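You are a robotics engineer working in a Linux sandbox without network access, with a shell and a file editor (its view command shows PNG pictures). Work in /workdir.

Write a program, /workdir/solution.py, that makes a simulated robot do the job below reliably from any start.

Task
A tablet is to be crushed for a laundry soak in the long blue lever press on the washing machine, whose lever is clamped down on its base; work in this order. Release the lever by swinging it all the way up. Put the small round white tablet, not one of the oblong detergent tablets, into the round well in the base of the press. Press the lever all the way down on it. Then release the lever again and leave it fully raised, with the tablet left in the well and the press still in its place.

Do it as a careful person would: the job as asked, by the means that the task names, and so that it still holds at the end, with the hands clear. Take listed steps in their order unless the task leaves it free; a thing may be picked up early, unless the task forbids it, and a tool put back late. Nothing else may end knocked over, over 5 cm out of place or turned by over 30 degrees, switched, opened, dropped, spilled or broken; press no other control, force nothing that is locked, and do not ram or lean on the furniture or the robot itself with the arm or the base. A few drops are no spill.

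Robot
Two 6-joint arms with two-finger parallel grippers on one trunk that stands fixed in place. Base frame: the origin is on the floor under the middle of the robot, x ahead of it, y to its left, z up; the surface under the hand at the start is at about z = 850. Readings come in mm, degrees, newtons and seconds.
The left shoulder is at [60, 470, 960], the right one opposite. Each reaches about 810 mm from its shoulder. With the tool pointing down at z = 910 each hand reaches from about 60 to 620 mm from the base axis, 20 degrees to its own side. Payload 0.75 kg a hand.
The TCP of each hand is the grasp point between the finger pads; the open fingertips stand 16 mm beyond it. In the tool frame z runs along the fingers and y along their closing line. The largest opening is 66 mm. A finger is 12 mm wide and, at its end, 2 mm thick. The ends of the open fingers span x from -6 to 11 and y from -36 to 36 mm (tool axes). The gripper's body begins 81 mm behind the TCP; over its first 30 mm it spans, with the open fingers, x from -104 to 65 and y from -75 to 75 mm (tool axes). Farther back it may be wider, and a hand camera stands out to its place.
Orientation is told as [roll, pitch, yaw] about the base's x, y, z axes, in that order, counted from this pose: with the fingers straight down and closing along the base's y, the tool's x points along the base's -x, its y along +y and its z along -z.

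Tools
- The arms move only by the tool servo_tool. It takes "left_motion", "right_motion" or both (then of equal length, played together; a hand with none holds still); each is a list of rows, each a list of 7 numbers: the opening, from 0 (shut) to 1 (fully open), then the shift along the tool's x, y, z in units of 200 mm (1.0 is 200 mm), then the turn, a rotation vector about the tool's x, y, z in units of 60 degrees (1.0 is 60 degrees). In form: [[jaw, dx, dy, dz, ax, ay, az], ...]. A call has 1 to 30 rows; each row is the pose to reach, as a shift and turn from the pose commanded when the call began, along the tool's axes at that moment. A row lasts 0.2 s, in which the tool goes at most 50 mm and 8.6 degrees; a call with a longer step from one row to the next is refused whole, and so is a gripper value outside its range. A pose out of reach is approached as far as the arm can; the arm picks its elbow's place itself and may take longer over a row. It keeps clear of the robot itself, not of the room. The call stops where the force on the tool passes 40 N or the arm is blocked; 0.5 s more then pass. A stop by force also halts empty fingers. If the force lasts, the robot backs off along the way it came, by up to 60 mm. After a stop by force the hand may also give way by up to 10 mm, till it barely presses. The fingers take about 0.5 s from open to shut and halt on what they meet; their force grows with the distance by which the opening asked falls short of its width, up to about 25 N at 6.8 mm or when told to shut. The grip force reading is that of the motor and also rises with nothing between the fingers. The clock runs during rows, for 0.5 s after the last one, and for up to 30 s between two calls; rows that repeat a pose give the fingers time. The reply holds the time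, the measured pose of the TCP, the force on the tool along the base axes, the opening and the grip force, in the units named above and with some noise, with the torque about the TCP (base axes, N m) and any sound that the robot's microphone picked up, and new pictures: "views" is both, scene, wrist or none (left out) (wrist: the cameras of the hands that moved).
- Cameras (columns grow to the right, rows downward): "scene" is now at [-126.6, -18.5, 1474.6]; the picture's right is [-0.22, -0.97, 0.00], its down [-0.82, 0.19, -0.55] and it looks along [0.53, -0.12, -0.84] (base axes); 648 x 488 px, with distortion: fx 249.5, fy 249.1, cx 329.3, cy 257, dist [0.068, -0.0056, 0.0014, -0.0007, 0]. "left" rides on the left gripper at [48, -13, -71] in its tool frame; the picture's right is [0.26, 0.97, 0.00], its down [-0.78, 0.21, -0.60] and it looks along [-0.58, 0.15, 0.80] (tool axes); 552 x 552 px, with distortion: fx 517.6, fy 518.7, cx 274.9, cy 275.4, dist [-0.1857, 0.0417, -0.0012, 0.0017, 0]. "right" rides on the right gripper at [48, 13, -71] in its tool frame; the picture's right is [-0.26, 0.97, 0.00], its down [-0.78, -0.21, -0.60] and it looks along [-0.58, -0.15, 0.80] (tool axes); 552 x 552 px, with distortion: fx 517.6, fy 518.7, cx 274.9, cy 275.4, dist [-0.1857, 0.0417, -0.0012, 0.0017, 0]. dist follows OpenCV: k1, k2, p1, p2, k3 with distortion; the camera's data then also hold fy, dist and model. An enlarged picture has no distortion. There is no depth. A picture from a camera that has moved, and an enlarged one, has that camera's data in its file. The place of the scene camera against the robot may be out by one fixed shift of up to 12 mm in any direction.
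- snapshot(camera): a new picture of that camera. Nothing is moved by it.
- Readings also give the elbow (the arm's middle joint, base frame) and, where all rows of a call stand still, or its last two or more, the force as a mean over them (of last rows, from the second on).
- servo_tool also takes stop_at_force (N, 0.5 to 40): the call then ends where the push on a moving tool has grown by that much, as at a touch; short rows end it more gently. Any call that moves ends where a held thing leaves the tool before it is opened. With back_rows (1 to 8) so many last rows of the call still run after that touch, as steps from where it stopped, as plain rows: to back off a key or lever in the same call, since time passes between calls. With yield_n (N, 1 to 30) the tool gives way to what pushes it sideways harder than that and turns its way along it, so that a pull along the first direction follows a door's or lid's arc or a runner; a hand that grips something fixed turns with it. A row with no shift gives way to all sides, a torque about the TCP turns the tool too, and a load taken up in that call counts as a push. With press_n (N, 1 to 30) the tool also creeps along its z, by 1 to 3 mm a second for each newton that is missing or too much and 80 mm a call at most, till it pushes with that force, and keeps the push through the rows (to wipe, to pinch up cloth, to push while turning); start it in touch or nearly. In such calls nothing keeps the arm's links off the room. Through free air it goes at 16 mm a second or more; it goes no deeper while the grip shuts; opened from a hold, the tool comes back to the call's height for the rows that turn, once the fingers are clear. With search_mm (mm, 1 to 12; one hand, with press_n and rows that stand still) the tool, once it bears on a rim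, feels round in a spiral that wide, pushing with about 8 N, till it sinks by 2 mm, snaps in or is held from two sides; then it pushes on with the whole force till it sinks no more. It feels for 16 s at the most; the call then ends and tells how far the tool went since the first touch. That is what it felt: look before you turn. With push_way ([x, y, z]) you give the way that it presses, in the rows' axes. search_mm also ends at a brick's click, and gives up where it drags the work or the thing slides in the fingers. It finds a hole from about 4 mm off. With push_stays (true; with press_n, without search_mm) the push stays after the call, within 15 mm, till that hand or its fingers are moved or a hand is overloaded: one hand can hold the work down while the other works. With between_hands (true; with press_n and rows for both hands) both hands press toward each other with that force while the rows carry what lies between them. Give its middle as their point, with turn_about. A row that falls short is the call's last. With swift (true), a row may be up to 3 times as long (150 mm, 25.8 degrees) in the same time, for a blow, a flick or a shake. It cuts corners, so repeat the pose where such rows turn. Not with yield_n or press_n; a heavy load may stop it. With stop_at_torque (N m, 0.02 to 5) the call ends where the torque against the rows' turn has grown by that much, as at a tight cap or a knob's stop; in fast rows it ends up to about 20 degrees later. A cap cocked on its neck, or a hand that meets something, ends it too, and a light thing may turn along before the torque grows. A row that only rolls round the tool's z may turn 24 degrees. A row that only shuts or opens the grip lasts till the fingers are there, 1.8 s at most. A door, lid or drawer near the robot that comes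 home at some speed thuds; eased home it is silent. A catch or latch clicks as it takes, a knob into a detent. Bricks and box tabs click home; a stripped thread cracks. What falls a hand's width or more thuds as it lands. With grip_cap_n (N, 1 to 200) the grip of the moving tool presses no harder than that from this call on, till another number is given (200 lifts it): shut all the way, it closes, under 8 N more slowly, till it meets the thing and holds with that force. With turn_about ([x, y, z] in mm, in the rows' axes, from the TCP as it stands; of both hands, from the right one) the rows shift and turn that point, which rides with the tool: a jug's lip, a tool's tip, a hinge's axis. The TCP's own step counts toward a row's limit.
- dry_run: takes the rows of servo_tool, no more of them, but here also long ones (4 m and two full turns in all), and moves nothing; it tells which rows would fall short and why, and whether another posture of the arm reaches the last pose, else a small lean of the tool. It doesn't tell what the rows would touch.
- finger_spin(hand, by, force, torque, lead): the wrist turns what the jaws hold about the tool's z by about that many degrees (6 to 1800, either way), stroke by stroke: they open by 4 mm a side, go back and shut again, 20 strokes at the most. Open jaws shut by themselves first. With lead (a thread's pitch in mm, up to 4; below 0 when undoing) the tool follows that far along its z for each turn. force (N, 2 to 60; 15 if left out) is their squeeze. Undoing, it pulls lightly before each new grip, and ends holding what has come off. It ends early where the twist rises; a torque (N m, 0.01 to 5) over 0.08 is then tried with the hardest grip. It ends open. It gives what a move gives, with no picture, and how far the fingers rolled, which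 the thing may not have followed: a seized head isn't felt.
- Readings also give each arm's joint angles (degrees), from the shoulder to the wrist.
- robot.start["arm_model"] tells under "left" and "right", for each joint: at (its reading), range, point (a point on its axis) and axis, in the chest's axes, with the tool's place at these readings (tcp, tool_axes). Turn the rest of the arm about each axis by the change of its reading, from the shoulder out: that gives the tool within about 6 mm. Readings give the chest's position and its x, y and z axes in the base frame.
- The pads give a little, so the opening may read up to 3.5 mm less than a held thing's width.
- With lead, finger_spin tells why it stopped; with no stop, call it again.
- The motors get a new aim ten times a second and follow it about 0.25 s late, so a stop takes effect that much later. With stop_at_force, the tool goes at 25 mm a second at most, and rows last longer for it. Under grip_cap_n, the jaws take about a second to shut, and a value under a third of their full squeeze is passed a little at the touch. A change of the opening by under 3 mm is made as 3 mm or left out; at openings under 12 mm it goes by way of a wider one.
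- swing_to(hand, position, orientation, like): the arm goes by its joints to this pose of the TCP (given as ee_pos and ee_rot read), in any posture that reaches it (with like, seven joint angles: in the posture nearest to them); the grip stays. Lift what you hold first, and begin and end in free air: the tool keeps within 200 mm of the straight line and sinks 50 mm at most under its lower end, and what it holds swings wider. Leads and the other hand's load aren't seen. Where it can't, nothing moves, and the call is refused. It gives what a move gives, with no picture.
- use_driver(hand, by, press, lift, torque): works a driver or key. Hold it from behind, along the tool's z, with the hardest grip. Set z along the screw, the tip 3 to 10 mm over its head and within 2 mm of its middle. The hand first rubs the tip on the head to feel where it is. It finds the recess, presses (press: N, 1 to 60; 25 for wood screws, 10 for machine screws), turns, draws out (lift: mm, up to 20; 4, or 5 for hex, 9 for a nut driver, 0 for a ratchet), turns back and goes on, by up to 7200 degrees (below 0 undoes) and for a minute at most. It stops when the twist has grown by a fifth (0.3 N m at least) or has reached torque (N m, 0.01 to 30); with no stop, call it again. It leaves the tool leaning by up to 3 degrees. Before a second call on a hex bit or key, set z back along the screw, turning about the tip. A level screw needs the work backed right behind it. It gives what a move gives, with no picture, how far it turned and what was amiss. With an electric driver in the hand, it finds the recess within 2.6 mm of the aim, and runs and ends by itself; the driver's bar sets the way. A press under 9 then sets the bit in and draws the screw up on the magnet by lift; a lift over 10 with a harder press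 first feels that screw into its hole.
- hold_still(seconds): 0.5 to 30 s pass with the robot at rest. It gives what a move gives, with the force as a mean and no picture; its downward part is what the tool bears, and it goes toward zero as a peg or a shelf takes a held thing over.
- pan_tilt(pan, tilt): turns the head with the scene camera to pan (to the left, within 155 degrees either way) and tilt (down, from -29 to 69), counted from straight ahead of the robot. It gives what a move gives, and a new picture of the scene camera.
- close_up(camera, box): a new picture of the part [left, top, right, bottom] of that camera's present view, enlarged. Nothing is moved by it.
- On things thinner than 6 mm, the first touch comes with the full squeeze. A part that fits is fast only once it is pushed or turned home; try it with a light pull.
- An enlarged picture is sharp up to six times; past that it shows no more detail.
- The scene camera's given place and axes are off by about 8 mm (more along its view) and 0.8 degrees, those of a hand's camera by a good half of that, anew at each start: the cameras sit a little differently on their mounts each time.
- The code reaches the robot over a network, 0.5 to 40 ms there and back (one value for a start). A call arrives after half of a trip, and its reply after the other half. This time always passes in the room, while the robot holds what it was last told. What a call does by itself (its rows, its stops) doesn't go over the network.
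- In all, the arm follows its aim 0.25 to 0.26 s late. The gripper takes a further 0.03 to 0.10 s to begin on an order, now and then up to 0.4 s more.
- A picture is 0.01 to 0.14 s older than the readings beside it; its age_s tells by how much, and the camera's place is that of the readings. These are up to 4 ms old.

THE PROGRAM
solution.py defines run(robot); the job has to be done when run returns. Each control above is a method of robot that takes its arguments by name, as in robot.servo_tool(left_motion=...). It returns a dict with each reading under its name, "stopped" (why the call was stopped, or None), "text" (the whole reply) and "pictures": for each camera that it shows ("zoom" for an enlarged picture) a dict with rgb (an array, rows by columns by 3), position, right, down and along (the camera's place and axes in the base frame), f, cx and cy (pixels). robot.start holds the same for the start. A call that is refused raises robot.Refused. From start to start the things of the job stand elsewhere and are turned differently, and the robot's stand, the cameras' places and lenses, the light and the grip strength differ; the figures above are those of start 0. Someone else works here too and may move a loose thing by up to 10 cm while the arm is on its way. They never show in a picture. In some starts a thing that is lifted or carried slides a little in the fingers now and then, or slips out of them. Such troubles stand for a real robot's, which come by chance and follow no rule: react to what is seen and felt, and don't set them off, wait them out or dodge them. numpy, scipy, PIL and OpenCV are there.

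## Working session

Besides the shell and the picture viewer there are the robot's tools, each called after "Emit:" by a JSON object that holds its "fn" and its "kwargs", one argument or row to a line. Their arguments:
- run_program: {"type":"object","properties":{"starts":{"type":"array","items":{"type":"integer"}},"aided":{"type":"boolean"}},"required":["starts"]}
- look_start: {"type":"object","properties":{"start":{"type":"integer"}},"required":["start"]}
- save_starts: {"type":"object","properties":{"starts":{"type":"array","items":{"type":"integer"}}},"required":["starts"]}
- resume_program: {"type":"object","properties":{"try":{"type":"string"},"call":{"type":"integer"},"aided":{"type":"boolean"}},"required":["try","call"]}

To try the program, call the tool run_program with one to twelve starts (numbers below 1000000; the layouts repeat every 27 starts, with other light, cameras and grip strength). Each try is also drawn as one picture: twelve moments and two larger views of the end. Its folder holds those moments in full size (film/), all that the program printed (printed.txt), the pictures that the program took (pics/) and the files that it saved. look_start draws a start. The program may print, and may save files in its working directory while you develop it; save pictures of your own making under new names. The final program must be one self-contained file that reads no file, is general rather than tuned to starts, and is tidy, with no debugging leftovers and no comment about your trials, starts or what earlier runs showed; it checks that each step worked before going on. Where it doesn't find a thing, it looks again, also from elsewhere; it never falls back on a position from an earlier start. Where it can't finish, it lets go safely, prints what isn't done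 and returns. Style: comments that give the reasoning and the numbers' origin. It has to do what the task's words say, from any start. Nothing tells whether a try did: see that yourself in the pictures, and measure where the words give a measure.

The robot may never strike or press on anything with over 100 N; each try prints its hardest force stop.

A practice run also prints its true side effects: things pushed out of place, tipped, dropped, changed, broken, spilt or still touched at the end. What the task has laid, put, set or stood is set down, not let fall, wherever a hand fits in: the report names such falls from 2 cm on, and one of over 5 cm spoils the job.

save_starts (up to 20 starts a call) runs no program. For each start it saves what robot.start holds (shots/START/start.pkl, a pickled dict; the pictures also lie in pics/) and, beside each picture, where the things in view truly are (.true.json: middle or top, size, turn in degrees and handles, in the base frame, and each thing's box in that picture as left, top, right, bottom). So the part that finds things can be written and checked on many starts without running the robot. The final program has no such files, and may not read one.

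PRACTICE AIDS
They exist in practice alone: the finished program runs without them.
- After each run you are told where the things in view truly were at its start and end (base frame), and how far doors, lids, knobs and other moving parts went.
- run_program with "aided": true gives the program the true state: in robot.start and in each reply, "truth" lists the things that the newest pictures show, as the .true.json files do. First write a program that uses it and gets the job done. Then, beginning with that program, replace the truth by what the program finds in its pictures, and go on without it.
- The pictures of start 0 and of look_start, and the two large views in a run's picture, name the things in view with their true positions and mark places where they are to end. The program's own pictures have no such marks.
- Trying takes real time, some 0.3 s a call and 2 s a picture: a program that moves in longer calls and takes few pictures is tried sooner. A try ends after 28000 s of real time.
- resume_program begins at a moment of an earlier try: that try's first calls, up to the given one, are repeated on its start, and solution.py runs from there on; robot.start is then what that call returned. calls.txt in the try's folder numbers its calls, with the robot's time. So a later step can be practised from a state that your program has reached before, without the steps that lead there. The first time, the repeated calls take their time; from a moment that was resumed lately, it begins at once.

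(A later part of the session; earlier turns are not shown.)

```bash
cd /workdir; ls; ls dev runs; cat dev/mk.sh; cat dev/p1_geo.py; cat dev/p2_arm.py
```

```text
dev
mont.py
pics
runs
shots
solution.py
start0
tab.py
dev:
V.pkl
V3.pkl
an3.py
an4.py
an5.py
an6.py
base.py
cal1.py
cal2.py
cal3.py
dbg.py
e1.py
e10.py
e11.py
e2.py
e3.py
e4.py
e5.py
e6.py
e7.py
e8.py
e9.py
fing.py
fing2.py
kin.py
mk.sh
off.py
p1_geo.py
p2_arm.py
p3_press.py
reach.py
vis0.py

runs:
002_start1
004_start0
005_start0
006_start0
007_start0
007_start4
008_start0
009_start0
010_start0
011_start0
012_start0
013_start0
014_start0
015_start0
016_start0
017_start0
017_start1
017_start2
#!/bin/bash
cd /workdir/dev; cat "$@" > ../solution.py
import cv2
import numpy as np
from scipy.ndimage import gaussian_filter, map_coordinates
from scipy.optimize import least_squares

# ------------------------------------------------------------------ geometry
# Millimetres and degrees throughout. A pose is (position, rotation matrix).

UP = np.array([0.0, 0.0, 1.0])
TOOL_DOWN = np.diag([-1.0, 1.0, -1.0])      # the tool's axes at roll = pitch = yaw = 0
TOP_Z = 850.0                               # top of the washing machine


class Trouble(Exception):
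    """A step that can't be finished; the text says what isn't done."""


def turn(x=0.0, y=0.0, z=0.0):
    """Rotation matrix of a rotation vector."""
    return cv2.Rodrigues(np.radians([x, y, z]))[0]


def rotvec(rot):
    return np.degrees(cv2.Rodrigues(np.ascontiguousarray(rot))[0].ravel())


def unit(v):
    return v / np.maximum(np.linalg.norm(v, axis=-1, keepdims=True), 1e-9)


def from_rpy(rpy):
    return turn(z=rpy[2]) @ turn(y=rpy[1]) @ turn(x=rpy[0]) @ TOOL_DOWN


def to_rpy(rot):
    m = rot @ TOOL_DOWN
    return np.degrees([np.arctan2(m[2, 1], m[2, 2]), -np.arcsin(m[2, 0]), np.arctan2(m[1, 0], m[0, 0])])


def leaning(tilt, heading):
    """Tool axes with the fingers `tilt` off straight down, pointing toward `heading`.

    The jaws close level and the camera is on the upper side, from where it
    looks down past the fingertips at the work.
    """
    return turn(z=heading) @ turn(y=-tilt) @ TOOL_DOWN @ turn(z=180)


class Camera:
    """A picture with its lens and a pose (columns of `axes`: right, down, along)."""

    def __init__(self, picture, position=None, axes=None):
        self.picture = picture
        self.position = np.array(picture["position"], float) if position is None else position
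        self.axes = np.column_stack([picture[k] for k in ("right", "down", "along")]) if axes is None else axes
        self.focal = np.array([picture["f"], picture.get("fy", picture["f"])], float)
        self.centre = np.array([picture["cx"], picture["cy"]], float)
        self.dist = np.array(picture.get("dist", np.zeros(5)), float)

    def nudged(self, error, about=None):
        """The camera shifted by error[:3] and turned by error[3:] about a point (its own place)."""
        about = self.position if about is None else about
        rot = turn(*error[3:])
        return Camera(self.picture, about + rot @ (self.position - about) + error[:3], rot @ self.axes)

    def within(self, origin, rot):
        """The same camera, told in the frame that has this pose."""
        return Camera(self.picture, (self.position - origin) @ rot, rot.T @ self.axes)

    def project(self, points):
        local = (np.atleast_2d(points) - self.position) @ self.axes
        x, y = (local[:, :2] / np.maximum(local[:, 2:], 1.0)).T
        k1, k2, p1, p2, k3 = self.dist
        r2 = x * x + y * y
        k = 1 + r2 * (k1 + r2 * (k2 + r2 * k3))
        bent = np.column_stack([x * k + 2 * p1 * x * y + p2 * (r2 + 2 * x * x),
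                                y * k + p1 * (r2 + 2 * y * y) + 2 * p2 * x * y])
        return bent * self.focal + self.centre

    def on_level(self, pixels, z):
        """The points at height z that these pixels show."""
        bent = (np.atleast_2d(pixels).astype(float) - self.centre) / self.focal
        flat = cv2.undistortPoints(bent[:, None], np.eye(3), self.dist)[:, 0]
        rays = np.column_stack([flat, np.ones(len(flat))]) @ self.axes.T
        return self.position + rays * ((z - self.position[2]) / np.minimum(rays[:, 2:], -1e-3))


def sample(image, pixels, outside=np.nan):
    return map_coordinates(image, [pixels[..., 1], pixels[..., 0]], order=1, cval=outside)


def find_steps(image, pixels, normals, reach, least, allowed):
    """Seek along each normal, within `reach` pixels, the steepest rise of `image`.

    allowed(before, after) gets the pixels 4 px either side of each candidate.
    Returns which normals met a rise of `least` per pixel, and where.
    """
    offsets = np.arange(-reach - 1, reach + 1.5)
    line = pixels[:, None] + normals[:, None] * offsets[:, None]
    slope = np.nan_to_num(np.gradient(sample(image, line), axis=1))
    side = 4 * normals[:, None]
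    score = np.where(allowed(line - side, line + side), slope, 0)
    best = score[:, 1:-1].argmax(axis=1) + 1
    rows = np.arange(len(best))
    a, b, c = slope[rows, best - 1], slope[rows, best], slope[rows, best + 1]
    found = (score[rows, best] > least) & (b >= a) & (b >= c)
    peak = offsets[best] + 0.5 * (a - c) / np.minimum(a - 2 * b + c, -1e-6)
    return found, pixels + normals * peak[:, None]


# ------------------------------------------------------------------ the arms

FULL_OPEN = 66.0
# Friction makes each joint rest short of its command: command minus reading
# after moving down and after moving up, measured with slow staircase moves.
LAG_DOWN = np.array([-0.2, -2.7, -0.5, -0.2, -0.3, -0.2])
LAG_UP = np.array([0.2, -0.3, 0.4, 0.2, 0.3, 0.2])
# Outline of a fingertip as the hand camera sees it: tool x, distance outward
# from the gripping face, tool z (fitted to pictures of the open hand).
FINGER_OUTLINE = np.array([[11.9, 6.7, -2.0], [7.9, 0.0, 16.0], [-2.5, 0.0, 16.0], [-6.7, 0.0, -9.0]])
FINGERTIP = np.array([2.7, 0.0, 16.0])      # middle of that outline's end


class Arm:
    """One arm, driven in joint space so that its friction can be allowed for.

    `offset` is the estimate of true minus read joint angles; the poses given
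    to and returned by this class are true ones.
    """

    JOINTS = [0, 1, 3, 4, 5, 6]             # the third of the seven readings is a dummy

    def __init__(self, robot, side):
        self.robot, self.side = robot, side
        self.sign = 1 if side == "left" else -1
        model = robot.start["arm_model"][side]
        chest = np.array(robot.start["chest axes"]).T
        origin = np.array(robot.start["chest position"])
        self.at = np.array(model["at"])[self.JOINTS]
        self.limits = np.array(model["range"])[self.JOINTS].T + [[4], [-4]]
        self.points = np.array(model["point"])[self.JOINTS] @ chest.T + origin
        self.axes = unit(np.array(model["axis"])[self.JOINTS] @ chest.T)
        self.tcp = chest @ model["tcp"] + origin
        u, _, vt = np.linalg.svd(chest @ np.array(model["tool_axes"]).T)
        self.tool = u @ vt
        self.shoulder = self.points[1]
        self.offset = np.zeros(6)
        self.opening = FULL_OPEN
        self.read(robot.start)
        self.lag = (LAG_DOWN + LAG_UP) / 2
        self.command = self.q + self.lag
        self.mount = Camera(robot.start["pictures"][side]).within(*self.forward(self.q))

    def read(self, reply):
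        """Take in a reply. The tool's pose is told more finely than the joints, so they are refined by it."""
        self.reply = reply
        rough = np.array(reply[self.side + "_joint angles"])[self.JOINTS]
        told = np.array(reply[self.side + "_ee_pos"]), from_rpy(reply[self.side + "_ee_rot"])
        self.q = self.inverse(*told, rough, bounded=False)[0]
        self.width = reply[self.side + "_gripper_width"]
        self.force = np.array(reply[self.side + "_wrist_force"], float)

    def forward(self, q, jacobian=False):
        rot, shift, axes, points = np.eye(3), np.zeros(3), [], []
        for axis, point, angle in zip(self.axes, self.points, q - self.at):
            axes.append(rot @ axis)
            points.append(rot @ point + shift)
            rot = rot @ turn(*(axis * angle))
            shift = points[-1] - rot @ point
        tcp = rot @ self.tcp + shift
        if not jacobian:
            return tcp, rot @ self.tool
        return tcp, rot @ self.tool, np.hstack([np.radians(np.cross(axes, tcp - np.array(points))), axes]).T

    def inverse(self, position, rot, q, bounded=True):
        """Joint angles near q for a pose, and by how much they miss it (a degree counts as 2 mm)."""
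        weight = np.array([1, 1, 1, 2, 2, 2.0])
        for _ in range(40):
            now, now_rot, jac = self.forward(q, jacobian=True)
            miss = np.r_[position - now, rotvec(rot @ now_rot.T)] * weight
            jac = jac * weight[:, None]
            step = np.linalg.solve(jac.T @ jac + 0.02 * np.eye(6), jac.T @ miss)
            if np.abs(step).max() < 0.005:
                break
            q = q + step * min(1, 15 / np.abs(step).max())
            if bounded:
                q = np.clip(q, *self.limits)
        return q, np.linalg.norm(miss)

    def joints_for(self, position, rot, near=None):
        """Joint readings at which the tool truly has this pose, and the miss."""
        q, miss = self.inverse(np.asarray(position, float), rot, (self.q if near is None else near) + self.offset)
        return q - self.offset, miss

    def posture_for(self, position, rot):
        """Like joints_for, from anywhere: with the camera on top the wrist roll is near one or the other of its stops."""
        way = position - self.shoulder
        pan = np.degrees(np.arctan2(-self.sign * way[1], way[0]))
        return min((self.joints_for(position, rot, np.array([pan, 30, 70, 0, 60, roll])) for roll in (-120, 120)),
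                   key=lambda found: found[1])

    @property
    def pose(self):
        return self.forward(self.q + self.offset)

    def camera(self, picture, offset=None):
        position, rot = self.forward(self.q + (self.offset if offset is None else offset))
        return Camera(picture, position + rot @ self.mount.position, rot @ self.mount.axes)

    def snapshot(self):
        """A picture with fresh readings beside it, since the joints creep at rest."""
        self.send([self.command], views="wrist")
        return self.reply["pictures"][self.side]

    def send(self, commands, **options):
        """Play joint commands as rows. False if the robot stopped the call."""
        path = []
        for q in commands:
            last = path[-1] if path else self.command
            (p0, r0), (p1, r1) = self.forward(last), self.forward(q)
            parts = int(max(np.linalg.norm(p1 - p0) / 45, np.linalg.norm(rotvec(r1 @ r0.T)) / 7.5)) + 1
            path += [last + (q - last) * k / parts for k in range(1, parts + 1)]
        for first in range(0, len(path), 30):
            chunk = path[first:first + 30]
            p0, r0 = self.forward(self.command)
            rows = [[self.opening / FULL_OPEN, *((p - p0) @ r0 / 200), *(rotvec(r0.T @ r) / 60)]
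                    for p, r in map(self.forward, chunk)]
            self.read(self.robot.servo_tool(**{self.side + "_motion": np.array(rows).tolist()}, **options))
            if self.reply["stopped"]:
                print(f"{self.side} arm stopped: {self.reply['stopped']}")
                self.command = self.q + (LAG_DOWN + LAG_UP) / 2
                return False
            self.command = chunk[-1]
        return True

    def follow(self, poses, **options):
        """Pass through true poses, one a row, each joint led by the lag that its direction of travel needs."""
        path = [self.q]
        for position, rot in poses:
            q, miss = self.joints_for(position, rot, path[-1])
            if miss > 6:
                raise Trouble(f"the {self.side} hand can't reach {np.round(position)}")
            path.append(q)
        return self.track(path[1:], **options)

    def travel(self, goal, **options):
        """Straight move in joint space, 3 degrees a row (7 for the wrist roll)."""
        rows = int((np.abs(goal - self.q) / [3, 3, 4, 5, 5, 7]).max()) + 1
        return self.track(np.linspace(self.q, goal, rows + 1)[1:], **options)

    def track(self, path, **options):
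        q, lag, commands = self.q, self.command - self.q, []
        for ahead in path:
            # A tenth of the dead zone's travel is enough to call it a reversal.
            lag = np.clip(lag + 10 * (ahead - q), LAG_DOWN, LAG_UP)
            commands.append(ahead + lag)
            q = ahead
        return self.send(commands + commands[-1:], **options)

    def go(self, position, rot=None, step=20.0, **options):
        """Straight move, `step` mm a row."""
        p0, r0 = self.pose
        swing = np.zeros(3) if rot is None else rotvec(rot @ r0.T)
        rows = int(max(np.linalg.norm(position - p0) / step, np.linalg.norm(swing) / 5)) + 1
        return self.follow([(p0 + (position - p0) * k, turn(*(swing * k)) @ r0)
                            for k in np.arange(1, rows + 1) / rows], **options)

    def settle(self, position, rot, within=1.0, tries=6):
        """Trim the pose by the readings. A joint that must reverse gets most of its dead zone at once."""
        goal = self.joints_for(position, rot)[0]
        middle, half = (LAG_UP + LAG_DOWN) / 2, (LAG_UP - LAG_DOWN) / 2
        for _ in range(tries):
            if np.linalg.norm(self.pose[0] - position) < within:
                return True
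            error, lag = goal - self.q, self.command - self.q
            way = np.sign(error) * (np.abs(error) > 0.05)
            lag = np.where(way * (lag - middle) < 0.7 * half * np.abs(way), middle + 0.7 * half * way, lag)
            lag = np.clip(lag, middle - 1.3 * half - 0.3, middle + 1.3 * half + 0.3)
            if not self.send([goal + lag] * 2):
                break
        return np.linalg.norm(self.pose[0] - position) < within

    def jaws(self, opening, rows=4, **options):
        self.opening = float(np.clip(opening, 0, FULL_OPEN))
        return self.send([self.command] * rows, **options)

    def swing(self, q):
        """Joint move through free air. Its goal is absolute, so the commanded pose is known again after it."""
        position, rot = self.forward(q)
        self.read(self.robot.swing_to(hand=self.side, position=position.tolist(), orientation=to_rpy(rot).tolist(),
                                      like=np.insert(q, 2, 0.0).tolist()))
        self.command = q

    def finger_lines(self, width):
        """Points on the outline of both fingertips, and the outline's direction at them."""
        points, ways = [], []
        for side in (-1, 1):
            corners = (FINGER_OUTLINE + [0, width / 2, 0]) * [1, side, 1]
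            for a, b, count in zip(corners, corners[1:], (10, 5, 10)):
                points += [a + (b - a) * t for t in np.linspace(0.15, 0.85, count)]
                ways += [side * (b - a)] * count
        return np.array(points), np.array(ways)

    def find_mount(self, pictures):
        """Measure where the camera sits against the fingertips, from pictures of the open hand.

        The mount is off by several millimetres, more than the tablet is
        thick. The fingers are black in every picture, so the brightest of all
        shows them against something light.
        """
        bright = gaussian_filter(np.max([p["rgb"].max(axis=2) for p in pictures], axis=0).astype(float), 1)
        points, ways = self.finger_lines(self.width)
        error, spread = np.zeros(6), np.array([3.5, 3.0, 5.0, 0.3, 0.3, 0.3])
        for reach in (50, 25, 12, 6):
            camera = self.mount.nudged(error)
            pixels = camera.project(points)
            normals = unit(camera.project(points + 0.01 * ways) - pixels) @ [[0, 1], [-1, 0]]
            found, edges = find_steps(bright, pixels, normals, reach, 6,
                                      lambda a, b: (sample(bright, a) < 105) & (sample(bright, b) > 90))

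            def misfit(e):
                return np.r_[((self.mount.nudged(e).project(points) - edges) * normals).sum(axis=1)[found], e / spread]

            error = least_squares(misfit, error, loss="soft_l1", f_scale=reach / 6).x
        fitting = (np.abs(misfit(error)[:-6]) < 2).sum()
        if fitting >= 35:
            self.mount = self.mount.nudged(error)
        return fitting >= 35

    def finger_mask(self, shape):
        """Where the fingers cover the picture, with 6 px to spare."""
        mask = np.zeros(shape, np.uint8)
        for side in (-1, 1):
            root = [[24, 0, -40], [24, 28, -40], [-14, 0, -50], [-14, 28, -50]]
            corners = (np.vstack([FINGER_OUTLINE, root]) + [0, self.width / 2, 0]) * [1, side, 1]
            between = np.vstack([corners[[1, 2]].repeat(4, axis=0) * (1 - t) + np.tile(corners[4:], (2, 1)) * t
                                 for t in (0.3, 0.5, 0.7)])
            pixels = self.mount.project(np.vstack([corners[:4], between]))
            cv2.fillConvexPoly(mask, cv2.convexHull(np.clip(pixels, -3000, 3000).astype(np.int32)), 1)
        return cv2.dilate(mask, np.ones((13, 13), np.uint8)).astype(float)
```

```bash
cd /workdir; cat dev/p3_press.py; cat dev/dbg.py; cat dev/off.py
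```

```text
# ------------------------------------------------------------------ the press
# Its frame: origin on the machine's top under the middle of the base, x toward
# the hinge, z up. The sizes come from edge fits to pictures from all sides.

HINGE = np.array([80.0, 0.0, 36.0])
WELL = np.array([30.0, 0.0, 13.0])          # middle of the well's floor
RIM_RADIUS, RIM_Z = 27.3, 19.0              # outer top edge of the steel ring
LEVER_TRAVEL = 100.0                        # from clamped down to its upper stop
LEVER = 1                                   # its place in press_parts


def press_parts(angle):
    """Base, lever and the two cheeks as rounded boxes: middle, half sizes, rounding, axes."""
    flat, swung = np.eye(3), turn(y=angle)
    return [(np.array([0, 0, 5.0]), np.array([100, 37.5, 5.0]), 3.5, flat),
            (HINGE + swung @ [-90, 0, 1.0], np.array([100.3, 15, 5.2]), 3.5, swung),
            (np.array([78, 22.4, 26.0]), np.array([17.5, 3.7, 18]), 2.0, flat),
            (np.array([78, -22.4, 26.0]), np.array([17.5, 3.7, 18]), 2.0, flat)]


def crosses(eye, points, part):
    """Whether the lines of sight through these points meet a box."""
    middle, half, _, axes = part
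    start, ways = (eye - middle) @ axes, (points - eye) @ axes + 1e-9
    a, b = (-half - start) / ways, (half - start) / ways
    return np.minimum(a, b).max(axis=1) < np.maximum(a, b).min(axis=1)


def contour_marks(eye, parts):
    """Marks, 4 mm apart, on the box edges that bound each part as seen from `eye`: part, edge's axis, place."""
    marks = []
    for index, (middle, half, rounding, axes) in enumerate(parts):
        local, core = (eye - middle) @ axes, half - rounding
        for axis in range(3):
            i, j = (axis + 1) % 3, (axis + 2) % 3
            count = max(1, int(core[axis] / 2))
            for si, sj in ((-1, -1), (-1, 1), (1, -1), (1, 1)):
                if (si * local[i] > core[i]) != (sj * local[j] > core[j]):
                    place = np.zeros((count, 3))
                    place[:, i], place[:, j], place[:, axis] = si, sj, (2 * np.arange(count) + 1) / count - 1
                    marks += [(index, axis, *p) for p in place]
    return np.array(marks)


def contour(eye, parts, marks):
    """The points where lines of sight graze the rounded edges at these marks, and the outward normals."""
    index, axis = marks[:, :2].astype(int).T
    middle, half, rounding, axes = (np.array(column)[index] for column in zip(*parts))
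    core = middle + np.einsum("nij,nj->ni", axes, marks[:, 2:] * (half - rounding[:, None]))
    normals = unit(np.cross(axes[np.arange(len(axis)), :, axis], core - eye))
    normals *= np.sign((normals * (core - middle)).sum(axis=1))[:, None]
    return core + rounding[:, None] * normals, normals


def balanced(rgb):
    """The picture with its colour cast taken out, by its light grey parts."""
    rgb = rgb.astype(float)
    high, low = rgb.max(axis=2), rgb.min(axis=2)
    grey = (high > 110) & (high < 250) & (high - low < 0.2 * high)
    if grey.sum() < 500:
        return rgb
    cast = np.median(rgb[grey], axis=0)
    return rgb * cast.mean() / cast


def blueness(rgb):
    rgb = balanced(rgb)
    return gaussian_filter(rgb[..., 2] - rgb[..., 0], 1)


class PressEdges:
    """The edges of the press that one picture shows: its outline, and the far half of the well's rim."""

    def __init__(self, camera, angle, blue, hidden, reach):
        eye, parts = camera.position, press_parts(angle)
        marks = contour_marks(eye, parts)
        points, outward = contour(eye, parts, marks)
        free = np.ones(len(marks), bool)
        for index, part in enumerate(parts):
            free &= (marks[:, 0] == index) | ~crosses(eye, points + 1.5 * outward, part)
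        around = np.radians(np.arange(0, 360, 8))
        spokes = np.column_stack([np.cos(around), np.sin(around), 0 * around])
        rim = [WELL[0], 0, RIM_Z] + RIM_RADIUS * spokes
        far = ((rim - eye) * spokes).sum(axis=1) > 0
        for part in parts[1:]:
            far &= ~crosses(eye, rim + 1.5 * spokes, part) & ~crosses(eye, rim - 1.5 * spokes, part)
        across = unit(np.cross(np.cross(UP, spokes), rim - eye))
        inward = -across * np.sign((across * spokes).sum(axis=1))[:, None]     # from blue to steel
        self.marks, self.rim = marks[free], rim[far]
        points, outward = np.vstack([points[free], rim[far]]), np.vstack([outward[free], inward[far]])
        pixels = camera.project(points)
        self.normals = unit(camera.project(points + 0.5 * outward) - pixels)
        self.expected = (sample(hidden, pixels) == 0) & ((points - eye) @ camera.axes[:, 2] > 20)

        def blue_to_other(inside, outside):
            return ((sample(blue, inside) > 22) & (sample(blue, outside) < 28)
                    & (sample(hidden, inside) == 0) & (sample(hidden, outside) == 0))

        self.found, self.edges = find_steps(-blue, pixels, self.normals, reach, 5, blue_to_other)
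        self.found &= self.expected
        self.on_lever = np.r_[self.marks[:, 0] == LEVER, np.zeros(len(self.rim), bool)]

    def misfit(self, camera, angle):
        """Pixels from each edge of the model to the one found; 0 where none was."""
        points = np.vstack([contour(camera.position, press_parts(angle), self.marks)[0], self.rim])
        return np.where(self.found, ((camera.project(points) - self.edges) * self.normals).sum(axis=1), 0)


class World:
    """A Kalman estimate of the press's place and of the errors of the robot's own readings.

    Every look at the press refines both, so a hand that has looked at it from
    close by knows its fingertips against the press to about a millimetre.
    """

    PRESS, SCENE = slice(0, 3), slice(3, 9)                 # x, y, heading; shift and turn of the scene camera
    OFFSETS = {"left": slice(9, 15), "right": slice(15, 21)}
    # What the robot's data sheet allows the scene camera, and joint offsets
    # that give the hands its few millimetres and 2 to 6 degrees.
    SPREAD = np.array([30, 30, 10] + [10, 10, 10, 0.8, 0.8, 0.8] + [0.7, 0.7, 1.0, 2.5, 2.5, 3.0] * 2)
    # What constant offsets leave unexplained in a single look.
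    LOOK_SPREAD = np.array([0.7, 0.7, 0.7, 0.3, 0.3, 0.3])

    def __init__(self, robot, arms):
        self.robot, self.arms = robot, arms
        self.state = np.zeros(21)
        self.covariance = np.diag(self.SPREAD ** 2)
        self.angle = 0.0

    def frame(self, state=None):
        x, y, heading = (self.state if state is None else state)[self.PRESS]
        return np.array([x, y, TOP_Z]), turn(z=heading)

    def place(self, point):
        """A point of the press in the base frame."""
        origin, rot = self.frame()
        return origin + rot @ point

    def scene_camera(self, picture, state=None):
        return Camera(picture).nudged((self.state if state is None else state)[self.SCENE])

    def loosen(self, shift, heading):
        """Allow for the press having moved since the last look."""
        self.covariance[self.PRESS, self.PRESS] += np.diag([shift ** 2, shift ** 2, heading ** 2])

    def update(self, picture, arm=None, angle_spread=1.0, reaches=(40, 24, 12, 6, 4)):
        """Fit the press in a hand's picture, or with no arm in a scene picture. False if it doesn't fit."""
        blue = blueness(picture["rgb"])
        hidden = arm.finger_mask(blue.shape) if arm else np.zeros(blue.shape)
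        prior = np.r_[self.state, np.zeros(6), self.angle]
        covariance = np.diag(np.r_[np.zeros(21), self.LOOK_SPREAD * (1 if arm else 0.1), angle_spread] ** 2)
        covariance[:21, :21] = self.covariance
        root = np.linalg.cholesky(covariance)
        about = arm.pose[0] if arm else None

        def unpack(z):
            s = prior + root @ z
            camera = arm.camera(picture, s[self.OFFSETS[arm.side]]) if arm else self.scene_camera(picture, s)
            return camera.nudged(s[21:27], about).within(*self.frame(s)), s[27]

        z = np.zeros(len(prior))
        for reach in reaches:
            edges = PressEdges(*unpack(z), blue, hidden, reach)
            noise = reach / 5
            for _ in range(4):                              # Gauss-Newton with Cauchy weights
                misfit = edges.misfit(*unpack(z))
                jac = np.column_stack([(edges.misfit(*unpack(z + 1e-3 * e)) - misfit) / 1e-3 for e in np.eye(len(z))])
                weight = 1 / (noise ** 2 + misfit ** 2)
                information = jac.T @ (jac * weight[:, None]) + np.eye(len(z))
                z = z - np.linalg.solve(information, jac.T @ (weight * misfit) + z)
        fitting = edges.found & (np.abs(edges.misfit(*unpack(z))) < 1.5)
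        self.debug = unpack(z), edges, fitting, z
        if fitting.sum() < max(30, 0.55 * edges.expected.sum()) or z @ z > 60:
            return False
        result = prior + root @ z
        self.state, self.angle = result[:21], result[27]
        self.covariance = (root @ np.linalg.solve(information, root.T))[:21, :21]
        for side, hand in self.arms.items():
            hand.offset = self.state[self.OFFSETS[side]]
        return True

    def zoom(self, points, margin):
        """An enlarged scene picture round these points of the room."""
        height, width = self.overview["rgb"].shape[:2]
        pixels = self.scene_camera(self.overview).project(points)
        low, high = pixels.min(axis=0) - margin, pixels.max(axis=0) + margin
        box = np.clip(np.r_[low, high], 0, [width, height, width, height])
        return self.robot.close_up(camera="scene", box=[int(v) for v in box])["pictures"]["zoom"]


import pickle
from PIL import Image
np.set_printoptions(precision=1,suppress=True,linewidth=200)
CNT=[0]
def dbg_fit(W,tag,ok=None):
    (cam,ang),edges,fit,z=W.debug
    im=cam.picture['rgb'].copy()
    pts=np.vstack([contour(cam.position,press_parts(ang),edges.marks)[0],edges.rim])
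    for (u,v),f,e in zip(cam.project(pts),fit,edges.expected):
        if abs(u)<3000 and abs(v)<3000: cv2.circle(im,(round(u),round(v)),2,(0,255,0) if f else (255,0,0) if e else (255,255,0),-1)
    CNT[0]+=1;Image.fromarray(im).save(f'fit_{CNT[0]:02d}_{tag}.png')
    print(f'FIT {tag} ok={ok} {fit.sum()}/{edges.expected.sum()} zz={z@z:.0f} ang={ang:.1f} press={W.state[:3]} L={W.state[9:15]} R={W.state[15:21]}')
def rep(a,tag,W=None,goal=None):
    p,R=a.pose
    s=f'{tag} t={a.reply["time"]} p={p}'
    if goal is not None: s+=f' err={p-goal}'
    print(s+f' lag={a.command-a.q} F={a.force} T={a.reply[a.side+"_wrist_torque"]} w={a.width} g={a.reply[a.side+"_gripper_force"]}', [l for l in a.reply['text'].split('\n') if 'sound' in l or 'heard' in l or 'click' in l] or '')
import pickle,json,sys
exec(open('/workdir/dev/p1_geo.py').read());exec(open('/workdir/dev/p2_arm.py').read());exec(open('/workdir/dev/p3_press.py').read())
np.set_printoptions(precision=1,suppress=True,linewidth=200)
class Fake:
    def __init__(s,n=0): s.start=pickle.load(open(f'/workdir/shots/{n}/start.pkl','rb'))
robot=Fake();arms={s:Arm(robot,s) for s in('left','right')}
```

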